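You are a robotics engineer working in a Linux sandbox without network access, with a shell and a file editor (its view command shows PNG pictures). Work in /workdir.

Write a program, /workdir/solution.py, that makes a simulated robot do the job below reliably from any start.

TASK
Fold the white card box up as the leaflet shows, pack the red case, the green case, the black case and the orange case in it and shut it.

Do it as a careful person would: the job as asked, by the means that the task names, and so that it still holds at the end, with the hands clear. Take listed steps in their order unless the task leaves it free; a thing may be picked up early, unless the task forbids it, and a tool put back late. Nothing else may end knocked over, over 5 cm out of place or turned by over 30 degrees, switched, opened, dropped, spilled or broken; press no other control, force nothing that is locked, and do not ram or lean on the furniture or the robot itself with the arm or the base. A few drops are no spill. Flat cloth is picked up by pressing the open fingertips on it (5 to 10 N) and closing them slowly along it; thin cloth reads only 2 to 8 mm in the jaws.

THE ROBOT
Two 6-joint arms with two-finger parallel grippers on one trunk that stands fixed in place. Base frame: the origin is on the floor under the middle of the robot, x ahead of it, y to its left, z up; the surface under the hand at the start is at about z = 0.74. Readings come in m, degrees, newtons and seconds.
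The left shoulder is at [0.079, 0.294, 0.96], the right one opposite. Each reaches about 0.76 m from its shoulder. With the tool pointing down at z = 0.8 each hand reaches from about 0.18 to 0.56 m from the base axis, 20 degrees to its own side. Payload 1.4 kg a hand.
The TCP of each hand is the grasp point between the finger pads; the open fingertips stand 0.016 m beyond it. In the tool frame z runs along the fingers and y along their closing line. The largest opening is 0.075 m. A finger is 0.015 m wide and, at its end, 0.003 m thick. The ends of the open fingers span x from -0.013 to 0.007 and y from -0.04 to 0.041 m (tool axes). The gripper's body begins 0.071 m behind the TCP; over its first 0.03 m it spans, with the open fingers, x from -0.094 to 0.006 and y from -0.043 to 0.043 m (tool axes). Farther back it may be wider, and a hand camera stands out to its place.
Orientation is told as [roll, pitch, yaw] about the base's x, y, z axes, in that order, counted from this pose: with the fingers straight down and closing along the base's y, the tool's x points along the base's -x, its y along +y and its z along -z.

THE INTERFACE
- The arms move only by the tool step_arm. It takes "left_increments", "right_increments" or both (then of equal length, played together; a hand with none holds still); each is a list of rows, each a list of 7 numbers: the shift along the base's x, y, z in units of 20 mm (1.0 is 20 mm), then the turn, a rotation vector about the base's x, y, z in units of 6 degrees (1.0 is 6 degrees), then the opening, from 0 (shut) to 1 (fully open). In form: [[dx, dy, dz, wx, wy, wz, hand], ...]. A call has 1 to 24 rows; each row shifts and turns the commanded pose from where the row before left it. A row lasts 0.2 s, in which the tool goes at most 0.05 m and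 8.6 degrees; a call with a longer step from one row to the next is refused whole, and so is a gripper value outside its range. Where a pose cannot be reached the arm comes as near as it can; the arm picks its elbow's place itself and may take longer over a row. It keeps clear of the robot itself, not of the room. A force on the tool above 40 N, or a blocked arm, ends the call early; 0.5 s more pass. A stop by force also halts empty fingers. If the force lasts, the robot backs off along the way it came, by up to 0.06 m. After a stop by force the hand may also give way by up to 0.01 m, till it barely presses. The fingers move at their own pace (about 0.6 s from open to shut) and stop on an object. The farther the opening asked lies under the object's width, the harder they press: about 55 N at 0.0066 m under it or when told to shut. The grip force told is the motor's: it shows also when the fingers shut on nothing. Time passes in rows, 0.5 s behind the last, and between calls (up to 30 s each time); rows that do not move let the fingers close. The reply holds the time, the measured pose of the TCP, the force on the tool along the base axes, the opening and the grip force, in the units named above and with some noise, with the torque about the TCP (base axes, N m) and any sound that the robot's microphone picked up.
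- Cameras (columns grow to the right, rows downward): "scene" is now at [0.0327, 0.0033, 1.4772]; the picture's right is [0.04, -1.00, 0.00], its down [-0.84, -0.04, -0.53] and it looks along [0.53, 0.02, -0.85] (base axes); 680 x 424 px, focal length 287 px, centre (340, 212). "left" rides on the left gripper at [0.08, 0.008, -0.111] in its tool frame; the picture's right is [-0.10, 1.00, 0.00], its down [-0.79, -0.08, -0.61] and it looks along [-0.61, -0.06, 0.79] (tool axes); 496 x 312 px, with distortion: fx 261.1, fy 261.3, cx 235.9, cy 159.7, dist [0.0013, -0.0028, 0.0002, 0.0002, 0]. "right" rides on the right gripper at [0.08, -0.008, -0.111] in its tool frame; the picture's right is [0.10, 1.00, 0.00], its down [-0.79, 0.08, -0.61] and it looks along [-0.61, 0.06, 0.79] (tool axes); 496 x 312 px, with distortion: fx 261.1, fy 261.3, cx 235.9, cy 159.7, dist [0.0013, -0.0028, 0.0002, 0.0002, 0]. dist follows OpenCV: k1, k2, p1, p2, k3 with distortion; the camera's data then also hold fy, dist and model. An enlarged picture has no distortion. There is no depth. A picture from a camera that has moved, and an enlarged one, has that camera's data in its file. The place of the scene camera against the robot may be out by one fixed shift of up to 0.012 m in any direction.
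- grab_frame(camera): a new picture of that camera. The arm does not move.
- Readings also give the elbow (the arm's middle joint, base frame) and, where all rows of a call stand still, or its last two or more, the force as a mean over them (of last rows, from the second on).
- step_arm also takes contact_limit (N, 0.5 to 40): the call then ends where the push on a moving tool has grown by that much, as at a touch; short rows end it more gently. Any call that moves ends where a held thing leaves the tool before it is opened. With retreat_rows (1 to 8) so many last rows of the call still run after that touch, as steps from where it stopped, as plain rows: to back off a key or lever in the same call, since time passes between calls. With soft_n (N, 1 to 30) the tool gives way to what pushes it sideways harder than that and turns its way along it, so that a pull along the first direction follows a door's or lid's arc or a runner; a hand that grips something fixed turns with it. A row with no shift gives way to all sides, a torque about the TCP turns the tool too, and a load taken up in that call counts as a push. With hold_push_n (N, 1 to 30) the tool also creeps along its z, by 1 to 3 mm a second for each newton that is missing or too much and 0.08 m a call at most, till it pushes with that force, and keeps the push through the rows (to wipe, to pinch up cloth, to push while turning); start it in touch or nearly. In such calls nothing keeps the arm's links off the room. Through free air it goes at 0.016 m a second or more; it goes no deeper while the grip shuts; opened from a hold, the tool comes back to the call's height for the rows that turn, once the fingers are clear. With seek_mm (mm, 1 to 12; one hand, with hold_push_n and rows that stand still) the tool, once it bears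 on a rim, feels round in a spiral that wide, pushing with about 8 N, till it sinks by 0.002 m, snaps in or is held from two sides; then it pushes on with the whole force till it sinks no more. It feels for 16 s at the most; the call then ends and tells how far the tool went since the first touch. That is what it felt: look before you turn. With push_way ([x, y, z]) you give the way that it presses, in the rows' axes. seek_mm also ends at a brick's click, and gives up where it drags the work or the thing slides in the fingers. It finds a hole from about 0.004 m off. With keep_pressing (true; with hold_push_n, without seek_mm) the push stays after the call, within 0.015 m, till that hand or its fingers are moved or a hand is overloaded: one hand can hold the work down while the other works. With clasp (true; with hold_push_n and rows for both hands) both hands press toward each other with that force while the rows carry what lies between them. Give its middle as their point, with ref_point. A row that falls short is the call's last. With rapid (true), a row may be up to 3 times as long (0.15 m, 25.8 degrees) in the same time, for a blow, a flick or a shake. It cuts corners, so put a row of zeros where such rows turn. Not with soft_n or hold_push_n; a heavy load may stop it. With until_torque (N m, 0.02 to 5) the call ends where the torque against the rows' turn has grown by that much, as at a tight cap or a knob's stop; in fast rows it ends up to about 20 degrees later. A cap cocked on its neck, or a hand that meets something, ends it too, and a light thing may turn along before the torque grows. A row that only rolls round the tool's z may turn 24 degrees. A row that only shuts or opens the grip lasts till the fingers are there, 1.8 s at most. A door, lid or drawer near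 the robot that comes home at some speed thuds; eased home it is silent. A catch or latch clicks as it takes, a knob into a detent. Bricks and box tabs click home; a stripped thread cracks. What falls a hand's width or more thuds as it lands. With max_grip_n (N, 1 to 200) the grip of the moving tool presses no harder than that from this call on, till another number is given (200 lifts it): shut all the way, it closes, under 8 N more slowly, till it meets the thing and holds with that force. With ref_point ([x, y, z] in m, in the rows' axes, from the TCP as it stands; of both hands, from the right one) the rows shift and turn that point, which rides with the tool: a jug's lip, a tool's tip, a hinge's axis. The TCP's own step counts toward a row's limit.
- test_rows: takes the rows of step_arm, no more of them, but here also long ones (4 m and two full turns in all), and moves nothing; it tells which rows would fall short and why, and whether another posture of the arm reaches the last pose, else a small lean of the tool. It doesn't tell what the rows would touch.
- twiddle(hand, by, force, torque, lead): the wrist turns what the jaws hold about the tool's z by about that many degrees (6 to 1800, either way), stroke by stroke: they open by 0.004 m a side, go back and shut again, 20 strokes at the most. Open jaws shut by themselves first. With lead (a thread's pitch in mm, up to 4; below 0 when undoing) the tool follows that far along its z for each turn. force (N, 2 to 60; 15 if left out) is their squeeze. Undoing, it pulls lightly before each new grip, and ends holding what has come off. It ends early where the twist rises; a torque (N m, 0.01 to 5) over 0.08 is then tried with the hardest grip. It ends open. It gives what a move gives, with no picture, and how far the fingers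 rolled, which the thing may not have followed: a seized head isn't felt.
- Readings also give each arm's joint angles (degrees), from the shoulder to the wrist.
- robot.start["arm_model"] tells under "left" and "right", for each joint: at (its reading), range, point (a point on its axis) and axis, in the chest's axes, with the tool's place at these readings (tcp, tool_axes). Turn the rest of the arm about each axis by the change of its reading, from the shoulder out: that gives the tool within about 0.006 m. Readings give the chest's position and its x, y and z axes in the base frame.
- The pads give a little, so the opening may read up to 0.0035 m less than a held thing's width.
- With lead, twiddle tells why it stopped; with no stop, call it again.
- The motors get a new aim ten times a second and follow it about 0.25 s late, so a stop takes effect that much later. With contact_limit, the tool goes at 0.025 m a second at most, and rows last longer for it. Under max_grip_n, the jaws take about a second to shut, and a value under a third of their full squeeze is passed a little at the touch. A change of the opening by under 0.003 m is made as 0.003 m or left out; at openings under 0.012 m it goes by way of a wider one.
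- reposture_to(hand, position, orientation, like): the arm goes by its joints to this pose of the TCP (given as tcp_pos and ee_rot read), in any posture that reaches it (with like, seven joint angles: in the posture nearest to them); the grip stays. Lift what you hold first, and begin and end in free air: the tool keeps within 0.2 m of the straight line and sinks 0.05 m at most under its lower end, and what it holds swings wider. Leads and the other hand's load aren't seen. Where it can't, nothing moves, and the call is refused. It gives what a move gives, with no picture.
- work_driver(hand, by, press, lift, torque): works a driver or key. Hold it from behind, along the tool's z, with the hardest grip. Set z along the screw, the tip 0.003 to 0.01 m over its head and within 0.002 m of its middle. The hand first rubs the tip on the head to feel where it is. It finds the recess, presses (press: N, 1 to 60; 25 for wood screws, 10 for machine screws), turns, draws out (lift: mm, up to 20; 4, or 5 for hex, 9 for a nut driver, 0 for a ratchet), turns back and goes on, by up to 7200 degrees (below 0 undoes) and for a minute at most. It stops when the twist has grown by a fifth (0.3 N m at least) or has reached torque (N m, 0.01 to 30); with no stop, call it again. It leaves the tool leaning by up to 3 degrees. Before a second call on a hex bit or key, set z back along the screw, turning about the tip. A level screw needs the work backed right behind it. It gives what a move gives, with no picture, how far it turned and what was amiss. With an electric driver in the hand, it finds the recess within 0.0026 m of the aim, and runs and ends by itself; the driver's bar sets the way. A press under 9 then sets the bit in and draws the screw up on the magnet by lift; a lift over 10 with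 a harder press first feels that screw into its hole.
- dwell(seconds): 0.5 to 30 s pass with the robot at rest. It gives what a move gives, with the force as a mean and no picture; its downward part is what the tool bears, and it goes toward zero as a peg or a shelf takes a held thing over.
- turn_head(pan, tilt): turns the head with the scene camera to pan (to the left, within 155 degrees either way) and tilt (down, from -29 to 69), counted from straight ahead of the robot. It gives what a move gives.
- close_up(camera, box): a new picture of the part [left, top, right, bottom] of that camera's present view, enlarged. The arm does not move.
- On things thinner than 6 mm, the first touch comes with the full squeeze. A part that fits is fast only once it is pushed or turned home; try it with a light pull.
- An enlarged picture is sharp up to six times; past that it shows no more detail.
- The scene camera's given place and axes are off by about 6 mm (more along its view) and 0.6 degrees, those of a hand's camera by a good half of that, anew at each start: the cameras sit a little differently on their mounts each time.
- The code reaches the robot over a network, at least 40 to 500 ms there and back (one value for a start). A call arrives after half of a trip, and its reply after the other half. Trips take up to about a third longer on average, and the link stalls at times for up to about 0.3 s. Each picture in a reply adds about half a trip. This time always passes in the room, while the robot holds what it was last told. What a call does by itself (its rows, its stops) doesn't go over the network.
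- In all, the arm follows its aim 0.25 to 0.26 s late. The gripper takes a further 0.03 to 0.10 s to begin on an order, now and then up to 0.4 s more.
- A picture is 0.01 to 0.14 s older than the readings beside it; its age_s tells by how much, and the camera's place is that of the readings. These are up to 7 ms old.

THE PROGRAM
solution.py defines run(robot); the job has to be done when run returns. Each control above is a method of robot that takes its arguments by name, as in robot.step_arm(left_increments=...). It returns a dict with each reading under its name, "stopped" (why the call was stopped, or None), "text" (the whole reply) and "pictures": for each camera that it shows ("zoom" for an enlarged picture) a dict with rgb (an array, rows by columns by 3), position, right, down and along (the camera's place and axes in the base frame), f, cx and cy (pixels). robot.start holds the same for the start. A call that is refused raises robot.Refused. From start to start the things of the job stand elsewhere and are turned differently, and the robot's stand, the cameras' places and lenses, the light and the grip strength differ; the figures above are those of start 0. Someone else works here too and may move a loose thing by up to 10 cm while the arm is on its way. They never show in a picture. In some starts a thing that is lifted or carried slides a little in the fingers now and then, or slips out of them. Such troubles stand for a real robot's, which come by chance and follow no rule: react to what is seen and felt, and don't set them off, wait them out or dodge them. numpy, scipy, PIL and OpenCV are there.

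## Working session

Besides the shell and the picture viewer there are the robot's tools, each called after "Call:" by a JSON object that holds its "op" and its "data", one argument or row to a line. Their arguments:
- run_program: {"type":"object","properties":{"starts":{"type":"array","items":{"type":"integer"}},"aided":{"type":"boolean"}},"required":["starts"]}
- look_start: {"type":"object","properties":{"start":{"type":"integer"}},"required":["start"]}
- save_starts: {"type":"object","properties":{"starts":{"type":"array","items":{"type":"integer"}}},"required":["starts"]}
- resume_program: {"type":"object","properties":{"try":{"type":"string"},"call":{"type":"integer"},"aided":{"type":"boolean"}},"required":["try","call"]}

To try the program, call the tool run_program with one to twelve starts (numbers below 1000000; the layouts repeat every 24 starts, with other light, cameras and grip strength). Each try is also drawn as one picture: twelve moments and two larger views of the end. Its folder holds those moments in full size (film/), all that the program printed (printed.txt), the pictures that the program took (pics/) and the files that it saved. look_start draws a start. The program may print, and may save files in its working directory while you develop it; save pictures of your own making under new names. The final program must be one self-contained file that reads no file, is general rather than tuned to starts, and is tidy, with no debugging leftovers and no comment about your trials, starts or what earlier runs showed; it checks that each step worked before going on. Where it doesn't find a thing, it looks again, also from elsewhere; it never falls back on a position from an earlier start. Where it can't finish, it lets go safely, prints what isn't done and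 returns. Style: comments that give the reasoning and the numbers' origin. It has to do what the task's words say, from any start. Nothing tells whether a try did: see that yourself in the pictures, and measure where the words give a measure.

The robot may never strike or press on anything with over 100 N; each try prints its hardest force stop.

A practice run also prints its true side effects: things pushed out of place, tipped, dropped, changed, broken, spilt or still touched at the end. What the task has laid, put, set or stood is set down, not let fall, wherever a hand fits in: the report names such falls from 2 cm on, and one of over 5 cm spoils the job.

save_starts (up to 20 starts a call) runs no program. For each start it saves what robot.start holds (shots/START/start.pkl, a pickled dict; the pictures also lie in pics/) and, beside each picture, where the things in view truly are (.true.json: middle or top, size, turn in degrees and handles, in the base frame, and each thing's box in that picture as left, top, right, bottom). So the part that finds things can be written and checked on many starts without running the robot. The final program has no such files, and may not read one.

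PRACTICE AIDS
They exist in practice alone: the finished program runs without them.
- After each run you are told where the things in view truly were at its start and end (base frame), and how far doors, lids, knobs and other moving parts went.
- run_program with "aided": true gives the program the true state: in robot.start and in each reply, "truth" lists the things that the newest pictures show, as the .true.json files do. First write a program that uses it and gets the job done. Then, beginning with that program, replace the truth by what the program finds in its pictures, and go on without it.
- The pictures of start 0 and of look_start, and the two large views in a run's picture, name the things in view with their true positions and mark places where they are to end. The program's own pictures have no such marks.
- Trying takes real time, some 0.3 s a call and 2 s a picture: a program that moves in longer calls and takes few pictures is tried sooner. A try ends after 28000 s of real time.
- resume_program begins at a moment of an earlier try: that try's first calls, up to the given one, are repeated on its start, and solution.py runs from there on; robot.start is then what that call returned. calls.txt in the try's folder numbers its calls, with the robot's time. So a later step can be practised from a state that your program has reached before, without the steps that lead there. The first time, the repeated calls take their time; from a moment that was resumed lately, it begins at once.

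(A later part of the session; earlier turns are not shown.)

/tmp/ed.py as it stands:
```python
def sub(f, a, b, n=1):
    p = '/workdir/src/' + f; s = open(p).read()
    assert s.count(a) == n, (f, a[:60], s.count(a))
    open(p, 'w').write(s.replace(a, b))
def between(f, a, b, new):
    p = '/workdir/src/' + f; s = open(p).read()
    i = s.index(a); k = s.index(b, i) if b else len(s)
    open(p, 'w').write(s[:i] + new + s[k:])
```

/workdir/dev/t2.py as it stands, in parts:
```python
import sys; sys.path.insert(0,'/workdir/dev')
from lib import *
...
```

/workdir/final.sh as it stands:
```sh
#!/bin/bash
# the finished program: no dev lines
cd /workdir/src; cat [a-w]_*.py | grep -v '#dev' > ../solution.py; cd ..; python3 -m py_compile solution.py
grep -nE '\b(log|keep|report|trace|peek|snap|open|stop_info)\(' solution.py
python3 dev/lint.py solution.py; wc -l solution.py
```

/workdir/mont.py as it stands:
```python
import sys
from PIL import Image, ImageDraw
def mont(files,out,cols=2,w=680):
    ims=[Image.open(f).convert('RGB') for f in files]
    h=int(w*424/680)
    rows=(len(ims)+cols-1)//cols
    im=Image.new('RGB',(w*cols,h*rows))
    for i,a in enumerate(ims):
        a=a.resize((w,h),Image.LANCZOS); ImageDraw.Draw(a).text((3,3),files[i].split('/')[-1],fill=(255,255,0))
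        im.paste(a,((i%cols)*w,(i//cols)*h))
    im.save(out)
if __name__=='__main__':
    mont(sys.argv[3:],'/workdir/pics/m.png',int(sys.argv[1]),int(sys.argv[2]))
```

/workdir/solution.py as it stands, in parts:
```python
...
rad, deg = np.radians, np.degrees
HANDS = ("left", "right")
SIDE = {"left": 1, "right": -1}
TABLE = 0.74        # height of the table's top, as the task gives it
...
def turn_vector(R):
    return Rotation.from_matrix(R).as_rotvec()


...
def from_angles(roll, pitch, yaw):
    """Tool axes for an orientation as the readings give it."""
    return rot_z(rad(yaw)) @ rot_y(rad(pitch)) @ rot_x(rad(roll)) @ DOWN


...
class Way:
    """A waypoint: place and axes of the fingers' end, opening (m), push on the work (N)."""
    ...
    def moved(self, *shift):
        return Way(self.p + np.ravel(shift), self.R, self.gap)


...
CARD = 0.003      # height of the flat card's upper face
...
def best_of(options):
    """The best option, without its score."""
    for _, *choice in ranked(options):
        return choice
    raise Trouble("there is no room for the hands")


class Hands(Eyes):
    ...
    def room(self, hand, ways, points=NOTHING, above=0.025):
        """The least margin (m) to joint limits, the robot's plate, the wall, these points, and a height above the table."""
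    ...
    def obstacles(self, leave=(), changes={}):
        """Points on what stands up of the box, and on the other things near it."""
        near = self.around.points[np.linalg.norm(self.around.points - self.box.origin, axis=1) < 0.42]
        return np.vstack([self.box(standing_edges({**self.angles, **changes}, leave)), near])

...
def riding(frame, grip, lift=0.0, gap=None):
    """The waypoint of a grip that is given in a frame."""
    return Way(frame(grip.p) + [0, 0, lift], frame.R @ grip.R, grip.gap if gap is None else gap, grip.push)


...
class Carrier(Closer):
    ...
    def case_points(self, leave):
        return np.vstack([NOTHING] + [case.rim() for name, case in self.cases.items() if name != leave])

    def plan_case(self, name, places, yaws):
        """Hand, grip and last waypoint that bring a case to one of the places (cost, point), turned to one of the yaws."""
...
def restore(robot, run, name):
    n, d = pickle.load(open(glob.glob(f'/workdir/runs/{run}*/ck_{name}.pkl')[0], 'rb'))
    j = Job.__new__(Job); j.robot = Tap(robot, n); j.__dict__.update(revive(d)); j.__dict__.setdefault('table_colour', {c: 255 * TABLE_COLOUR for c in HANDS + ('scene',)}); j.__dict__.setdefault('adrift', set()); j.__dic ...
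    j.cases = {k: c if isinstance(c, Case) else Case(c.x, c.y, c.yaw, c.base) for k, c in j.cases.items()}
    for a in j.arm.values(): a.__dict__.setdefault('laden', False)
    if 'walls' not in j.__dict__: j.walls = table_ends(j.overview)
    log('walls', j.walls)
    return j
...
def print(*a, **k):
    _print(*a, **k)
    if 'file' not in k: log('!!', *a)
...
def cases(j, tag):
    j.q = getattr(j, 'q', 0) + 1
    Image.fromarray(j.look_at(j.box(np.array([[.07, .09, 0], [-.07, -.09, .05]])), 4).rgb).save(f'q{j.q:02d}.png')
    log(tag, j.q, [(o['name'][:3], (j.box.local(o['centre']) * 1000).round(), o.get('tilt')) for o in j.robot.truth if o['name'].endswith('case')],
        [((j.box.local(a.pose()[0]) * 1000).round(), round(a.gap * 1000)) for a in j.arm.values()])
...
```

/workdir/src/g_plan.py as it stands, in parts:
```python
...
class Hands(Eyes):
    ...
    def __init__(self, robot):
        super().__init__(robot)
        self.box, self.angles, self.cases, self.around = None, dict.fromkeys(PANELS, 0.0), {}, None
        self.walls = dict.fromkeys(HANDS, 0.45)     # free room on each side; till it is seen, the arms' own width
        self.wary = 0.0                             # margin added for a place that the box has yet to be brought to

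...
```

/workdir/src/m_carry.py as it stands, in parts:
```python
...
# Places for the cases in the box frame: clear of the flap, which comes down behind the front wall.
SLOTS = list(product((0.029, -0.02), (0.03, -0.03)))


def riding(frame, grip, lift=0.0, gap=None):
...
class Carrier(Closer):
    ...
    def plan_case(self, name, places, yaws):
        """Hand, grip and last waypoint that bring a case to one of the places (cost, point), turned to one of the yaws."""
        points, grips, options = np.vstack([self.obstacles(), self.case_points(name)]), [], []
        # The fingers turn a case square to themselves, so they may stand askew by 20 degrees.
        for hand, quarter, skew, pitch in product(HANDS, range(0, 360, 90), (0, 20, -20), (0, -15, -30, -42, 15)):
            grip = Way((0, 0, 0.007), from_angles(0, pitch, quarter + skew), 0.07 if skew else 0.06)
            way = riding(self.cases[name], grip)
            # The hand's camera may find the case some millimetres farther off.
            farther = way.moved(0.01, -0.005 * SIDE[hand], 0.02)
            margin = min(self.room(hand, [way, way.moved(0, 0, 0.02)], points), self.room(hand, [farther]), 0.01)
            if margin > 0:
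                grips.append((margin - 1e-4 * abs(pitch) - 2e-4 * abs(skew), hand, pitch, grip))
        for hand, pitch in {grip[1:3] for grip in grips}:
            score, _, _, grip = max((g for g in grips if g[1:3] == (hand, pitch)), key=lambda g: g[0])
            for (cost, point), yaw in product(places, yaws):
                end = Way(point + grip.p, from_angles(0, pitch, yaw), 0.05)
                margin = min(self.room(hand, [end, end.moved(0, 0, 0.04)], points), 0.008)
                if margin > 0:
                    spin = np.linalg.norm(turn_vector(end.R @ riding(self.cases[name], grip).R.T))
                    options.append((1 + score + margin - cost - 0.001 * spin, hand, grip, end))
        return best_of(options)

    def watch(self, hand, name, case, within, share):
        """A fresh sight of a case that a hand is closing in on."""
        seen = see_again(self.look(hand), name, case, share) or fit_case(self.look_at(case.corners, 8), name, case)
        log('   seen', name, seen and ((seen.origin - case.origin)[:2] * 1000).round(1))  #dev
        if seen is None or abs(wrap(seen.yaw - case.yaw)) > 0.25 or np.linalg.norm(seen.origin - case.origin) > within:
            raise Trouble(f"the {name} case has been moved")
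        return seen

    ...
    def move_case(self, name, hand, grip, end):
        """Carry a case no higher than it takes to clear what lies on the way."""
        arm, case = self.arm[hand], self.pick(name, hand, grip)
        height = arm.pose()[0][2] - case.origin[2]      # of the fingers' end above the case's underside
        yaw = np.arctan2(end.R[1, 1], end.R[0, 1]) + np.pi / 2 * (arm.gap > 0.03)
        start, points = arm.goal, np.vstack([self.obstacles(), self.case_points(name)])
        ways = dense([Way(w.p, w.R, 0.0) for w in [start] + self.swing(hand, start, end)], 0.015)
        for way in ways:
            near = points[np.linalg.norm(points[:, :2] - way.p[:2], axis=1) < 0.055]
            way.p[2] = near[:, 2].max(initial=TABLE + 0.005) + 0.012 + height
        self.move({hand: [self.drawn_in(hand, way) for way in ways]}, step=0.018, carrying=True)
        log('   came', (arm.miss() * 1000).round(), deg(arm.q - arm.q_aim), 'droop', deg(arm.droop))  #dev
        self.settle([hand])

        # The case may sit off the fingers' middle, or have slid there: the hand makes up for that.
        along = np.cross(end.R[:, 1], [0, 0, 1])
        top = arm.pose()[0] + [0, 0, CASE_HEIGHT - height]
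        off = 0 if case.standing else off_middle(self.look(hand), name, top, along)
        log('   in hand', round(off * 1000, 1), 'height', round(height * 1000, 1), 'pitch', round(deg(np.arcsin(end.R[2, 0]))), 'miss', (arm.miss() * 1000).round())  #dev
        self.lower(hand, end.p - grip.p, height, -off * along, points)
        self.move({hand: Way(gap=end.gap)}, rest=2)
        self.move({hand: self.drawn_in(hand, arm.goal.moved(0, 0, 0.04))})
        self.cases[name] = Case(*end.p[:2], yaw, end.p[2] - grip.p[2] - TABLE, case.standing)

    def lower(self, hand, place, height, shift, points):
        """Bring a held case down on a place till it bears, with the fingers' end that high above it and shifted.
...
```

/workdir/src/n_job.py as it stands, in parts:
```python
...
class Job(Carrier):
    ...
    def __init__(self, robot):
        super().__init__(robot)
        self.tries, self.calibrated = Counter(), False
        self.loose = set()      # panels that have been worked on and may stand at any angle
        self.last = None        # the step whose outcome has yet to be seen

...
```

```bash
cd /workdir && grep -v "share" runs/125_start51/log.txt | sed 's/array//g' | cut -c1-260; head -12 runs/123_start51/log.txt | cut -c1-100 | grep -v rim; grep -A4 "^cal" runs/123_start51/log.txt; python3 mont.py 4 400 runs/125_start51/q*.png
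```

```text
walls {'left': np.float64(0.5350000000000013), 'right': np.float64(0.725)}
 s23 (0.3865, 0.0244, 88.7) [ 0.5  1.4 -0.3] [0.   0.01] fw=90 wt=90 iw=90 flap=43/48 ls=90 lfe=90 lbe=91 lw=94 rs=90 rfe=90 rbe=89 rw=93
    fit black  (0.3572, 0.0047, -0.7) 0.06
P22 call 705 t 0 cpu 2: ['orange'] 0
    fit orange  (0.3080, -0.2348, -0.6) 0.05
   seen orange [-2.  -9.8]
    fit orange  (0.3078, -0.2375, -0.2) 0.04
   seen orange [-0.2 -2.7]
    fit orange  (0.3083, -0.2382, 0.4) 0.04
   seen orange [ 0.4 -0.7]
mv 2 [('red', ([32., 32., 12.]), 0), ('gre', ([ 30., -27.,  12.]), 0), ('bla', ([-21.,  30.,  12.]), 0), ('ora', ([-10., -28.,  64.]), 4)] [(([-17., -29.,  61.]), 37), (([-428.,  106.,  189.]), 50)]
   came [-1.  3. -4.] [-0.33  0.66 -0.19  0.33 -0.27 -0.21] droop [-0.16 -0.01 -0.21  0.07  0.03 -0.36]
   in hand 2.5 height 8.9 pitch -30 miss [-1.  0. -0.]
mv 4 [('red', ([32., 32., 12.]), 0), ('gre', ([ 30., -27.,  12.]), 0), ('bla', ([-21.,  30.,  12.]), 0), ('ora', ([ -4., -30.,  30.]), 0)] [(([-13., -30.,  23.]), 37), (([-428.,  106.,  189.]), 50)]
   down miss [-0.  4. 11.] [-0.59 -1.87  0.39  1.48 -0.35 -0.39] [-0.88  1.    1.   -1.    0.43 -0.97] [-0.7  0.8  8. ]
mv 6 [('red', ([32., 32., 12.]), 0), ('gre', ([ 30., -28.,  12.]), 0), ('bla', ([-21.,  30.,  12.]), 0), ('ora', ([-11., -25.,  13.]), 2)] [(([-22., -24.,   7.]), 37), (([-428.,  106.,  189.]), 50)]
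   down miss [-6.  5. -5.] [-0.12 -0.01  1.18 -0.07 -0.11  0.09] [ 1.  1.  1. -1.  1.  1.] [-2.2  1.1  5. ]
mv 8 [('red', ([32., 32., 12.]), 0), ('gre', ([ 30., -28.,  12.]), 0), ('bla', ([-21.,  30.,  12.]), 0), ('ora', ([-11., -25.,  12.]), 0)] [(([-21., -25.,   8.]), 50), (([-428.,  106.,  189.]), 50)]
mv 9 [('red', ([32., 32., 12.]), 0), ('gre', ([ 30., -28.,  12.]), 0), ('bla', ([-21.,  30.,  12.]), 0), ('ora', ([-11., -25.,  12.]), 0)] [(([-23., -30.,  51.]), 50), (([-428.,  106.,  189.]), 50)]
 s24 (0.3865, 0.0243, 88.7) [ 0.5  1.3 -0.3] [0.   0.01] fw=90 wt=90 iw=90 flap=43/48 ls=90 lfe=90 lbe=90 lw=94 rs=90 rfe=90 rbe=89 rw=93
    fit black  (0.3573, 0.0047, -0.7) 0.05
    fit orange  (0.4119, 0.0140, -1.2) 0.05
P23 call 741 t 1115 cpu 5: ['orange'] 1
 s1 (0.4607, -0.0045, -19.6) [-0.3  8.5  0.4] [0.08 0.  ] 
cal [1.92 1.31 2.5  0.77 2.05 2.48 1.12 2.78 2.05 2.15 2.06] {'left': 2, 'right': 3}
   [ 0.25  0.03  0.13  1.57  2.27 -0.76] [ 7.26 -3.35 -0.45] [ 2.01 -2.41  3.46]
   [ 0.32 -0.23  0.15  2.26  1.72 -4.52] [ 9.86  4.8  -2.05] [ 2.01 -0.93  2.13]
   scene [-0.18 -5.01  3.91] [-0.11  0.04 -0.26] [ 0.    0.   -0.   -0.04  0.02 -0.01]
 s2 (0.4604, -0.0118, -19.9) [-0.6  1.2  0.1] [0.09 0.  ] 
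```

View /workdir/pics/m.png

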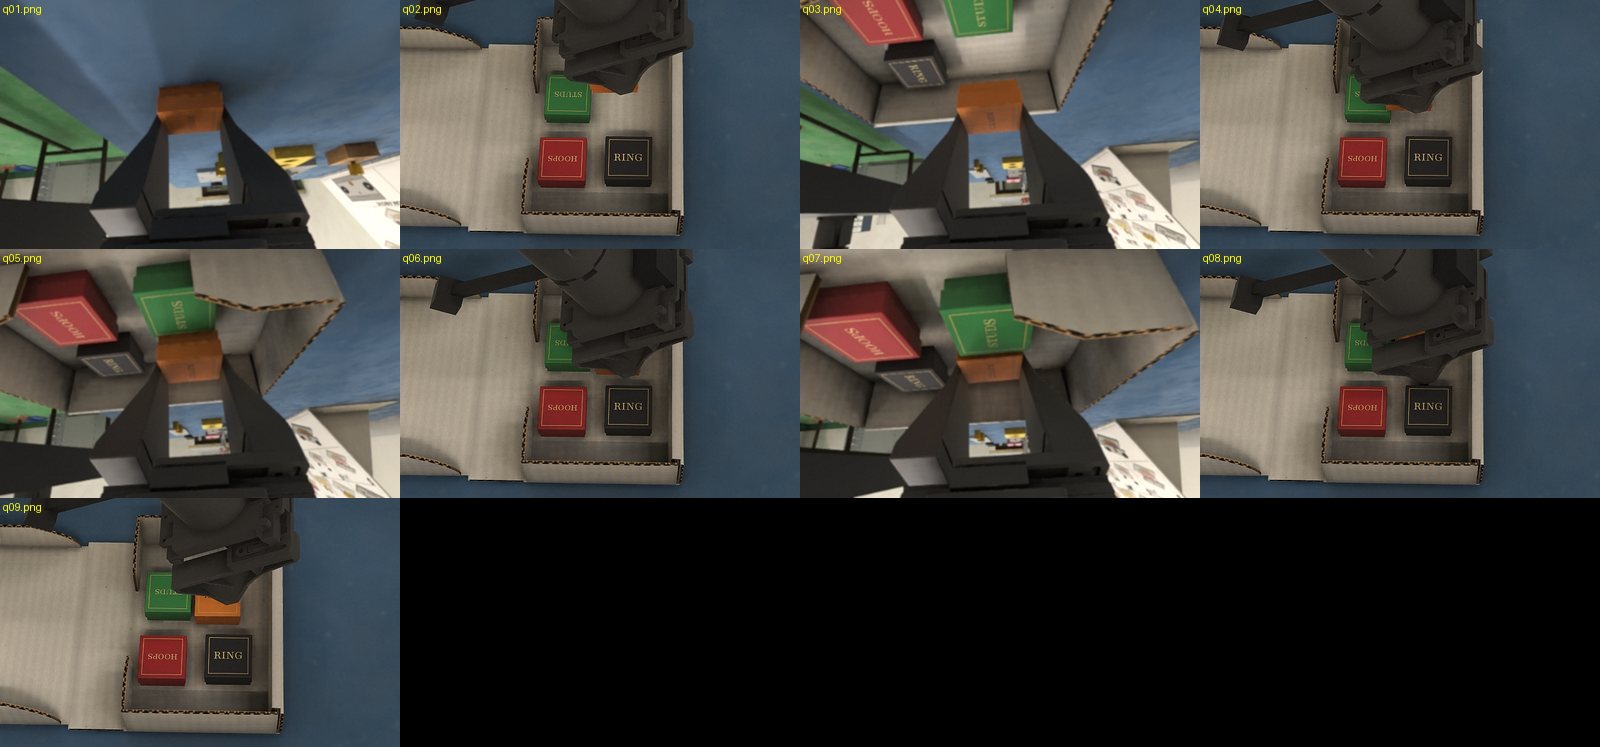

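```bash
cd /workdir && cat > /tmp/t1.py <<'EOF'
import sys; sys.path.insert(0,'/workdir')
import os; os.chdir('/tmp')
from solution import *
import solution as S
class R: start={}; Refused=Exception
j=restore(R(),'123_start51',21)
name='orange'
points=np.vstack([j.obstacles(), j.case_points(name)])
print(j.cases[name], j.around.front)
for hand, quarter, skew, pitch in product(HANDS, range(0, 360, 90), (0, 20, -20), (0, -15, -30, -42, 15)):
    grip = Way((0, 0, 0.007), from_angles(0, pitch, quarter + skew), 0.07 if skew else 0.06)
    way = riding(j.cases[name], grip)
    farther = way.moved(0.01, -0.005 * SIDE[hand], 0.02)
    margin = min(j.room(hand, [way, way.moved(0, 0, 0.02)], points), j.room(hand, [farther]), 0.01)
    if margin>0 and skew==0: print(hand,quarter,pitch,round(margin,4))
for hand,pitch,yaw in product(HANDS,(0,-15,-30,15),(0,180)):
    end=Way(j.box(-0.02,-0.03,CARD+0.007),from_angles(0,pitch,deg(j.box.yaw)+yaw),0.05)
    print('end',hand,pitch,yaw,round(j.room(hand,[end,end.moved(0,0,0.04)],points),4),round(j.room(hand,[end,end.moved(0,0,0.04)]),4))
EOF
python3 /tmp/t1.py; for r in 113 123; do grep -h "in hand" runs/${r}_*/log.txt | awk '{print $7}' ; done | sort | uniq -c
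```

```text
(0.3100, -0.2250, -180.0) 0.22999999999999993
left 90 -30 0.01
right 90 0 0.01
right 90 -15 0.0068
right 90 15 0.01
right 180 0 0.01
right 180 -15 0.01
right 180 15 0.01
right 270 0 0.01
right 270 -15 0.01
right 270 -30 0.01
right 270 15 0.01
end left 0 0 -0.0175 -0.0175
end left 0 180 -0.0035 0.047
end left -15 0 -0.0296 -0.0296
end left -15 180 0.009 0.0548
end left -30 0 -0.0447 -0.0447
end left -30 180 0.0095 0.031
end left 15 0 -0.0085 -0.0085
end left 15 180 -0.0091 -0.0091
end right 0 0 0.0098 0.047
end right 0 180 -0.0324 -0.0324
end right -15 0 0.0099 0.0548
end right -15 180 -0.044 -0.044
end right -30 0 0.0056 0.031
end right -30 180 -0.0585 -0.0585
end right 15 0 -0.184 -0.184
end right 15 180 -0.0239 -0.0239
      6 -15
     19 -30
    111 0
      6 15
```

```bash
cd /workdir && python3 - <<'EOF'
import sys; sys.path.insert(0,'/workdir/dev')
from ed import *
between('m_carry.py','''        points, grips, options = np.vstack([self.obstacles(), self.case_points(name)]), [], []''','''    def watch(''','''        points, grips, options = np.vstack([self.obstacles(), self.case_points(name)]), {}, []
        # The fingers turn a case square to themselves, so they may stand askew by 20 degrees.
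        # A pitched hand reaches farther, but its camera has a flat view and places the case less surely.
        for hand, quarter, skew, pitch in product(HANDS, range(0, 360, 90), (0, 20, -20), (0, -15, -30, -42, 15)):
            grip = Way(GRIP, from_angles(0, pitch, quarter + skew), 0.07 if skew else 0.06)
            way = riding(self.cases[name], grip)
            # The hand's camera may find the case some millimetres farther off.
            farther = way.moved(0.01, -0.005 * SIDE[hand], 0.02)
            margin = min(self.room(hand, [way, way.moved(0, 0, 0.02)], points), self.room(hand, [farther]), 0.01)
            if margin > 0:
                grips.setdefault((hand, pitch), []).append((margin - 2e-4 * (abs(pitch) + abs(skew)), grip))
        for (hand, pitch), (cost, point), yaw in product(grips, places, yaws):
            end = Way(point + GRIP, from_angles(0, pitch, yaw), 0.05)
            margin = min(self.room(hand, [end, end.moved(0, 0, 0.04)], points), 0.008)
            for score, grip in grips[hand, pitch] if margin > 0 else ():
                spin = np.linalg.norm(turn_vector(end.R @ riding(self.cases[name], grip).R.T))
                options.append((1 + score + margin - cost - 0.001 * spin, hand, grip, end))
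        return best_of(options)

''')
sub('m_carry.py','''SLOTS = list(product((0.029, -0.02), (0.03, -0.03)))
''','''SLOTS = list(product((0.029, -0.02), (0.03, -0.03)))
GRIP = np.array([0, 0, 0.007])      # the fingers' end on a case: a little below its middle
''')
sub('m_carry.py','self.lower(hand, end.p - grip.p, height,','self.lower(hand, end.p - GRIP, height,')
sub('m_carry.py','end.p[2] - grip.p[2] - TABLE','end.p[2] - GRIP[2] - TABLE')
EOF
grep -n "self.tries" src/[a-m]_*.py; ./final.sh; ./mk.sh x0; tail -3 solution.py
```

```text
src/k_wall.py:99:        for force in np.linspace(10, (28, 24, 31)[self.tries["tabs"] % 3], 5):
unused globals ['facets']
unused attributes []
unknown self attributes ['CELL', 'REACH', 'SPAN', 'TILT']
long lines 0
2444 solution.py
PEEK = ('front wall', 'back wall')
def run(robot):
    _run(Tap(robot))
```

```bash
cd /workdir && python3 - <<'EOF'
import sys; sys.path.insert(0,'/workdir/dev')
from ed import *
sub('g_plan.py','''        self.wary = 0.0   ''','''        self.tries = Counter()                      # how often each step has been begun
        self.wary = 0.0   ''')
sub('n_job.py','''        self.tries, self.calibrated = Counter(), False
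''','''        self.calibrated = False
''')
EOF
./mk.sh x0; tail -3 solution.py; cd /tmp && python3 -c "
import sys; sys.path.insert(0,'/workdir')
from solution import *
class R: start={}; Refused=Exception
j=restore(R(),'123_start51',21)
h,g,e=j.plan_case('orange',[(0,j.box(-0.02,-0.03,CARD))],deg(j.box.yaw)+np.array([0,180])); print(h,e.p,e.R[:,2])"
```

```text
PEEK = ('front wall', 'back wall')
def run(robot):
    _run(Tap(robot))
right [0.42 0.   0.75] [ 0.  0. -1.]
```

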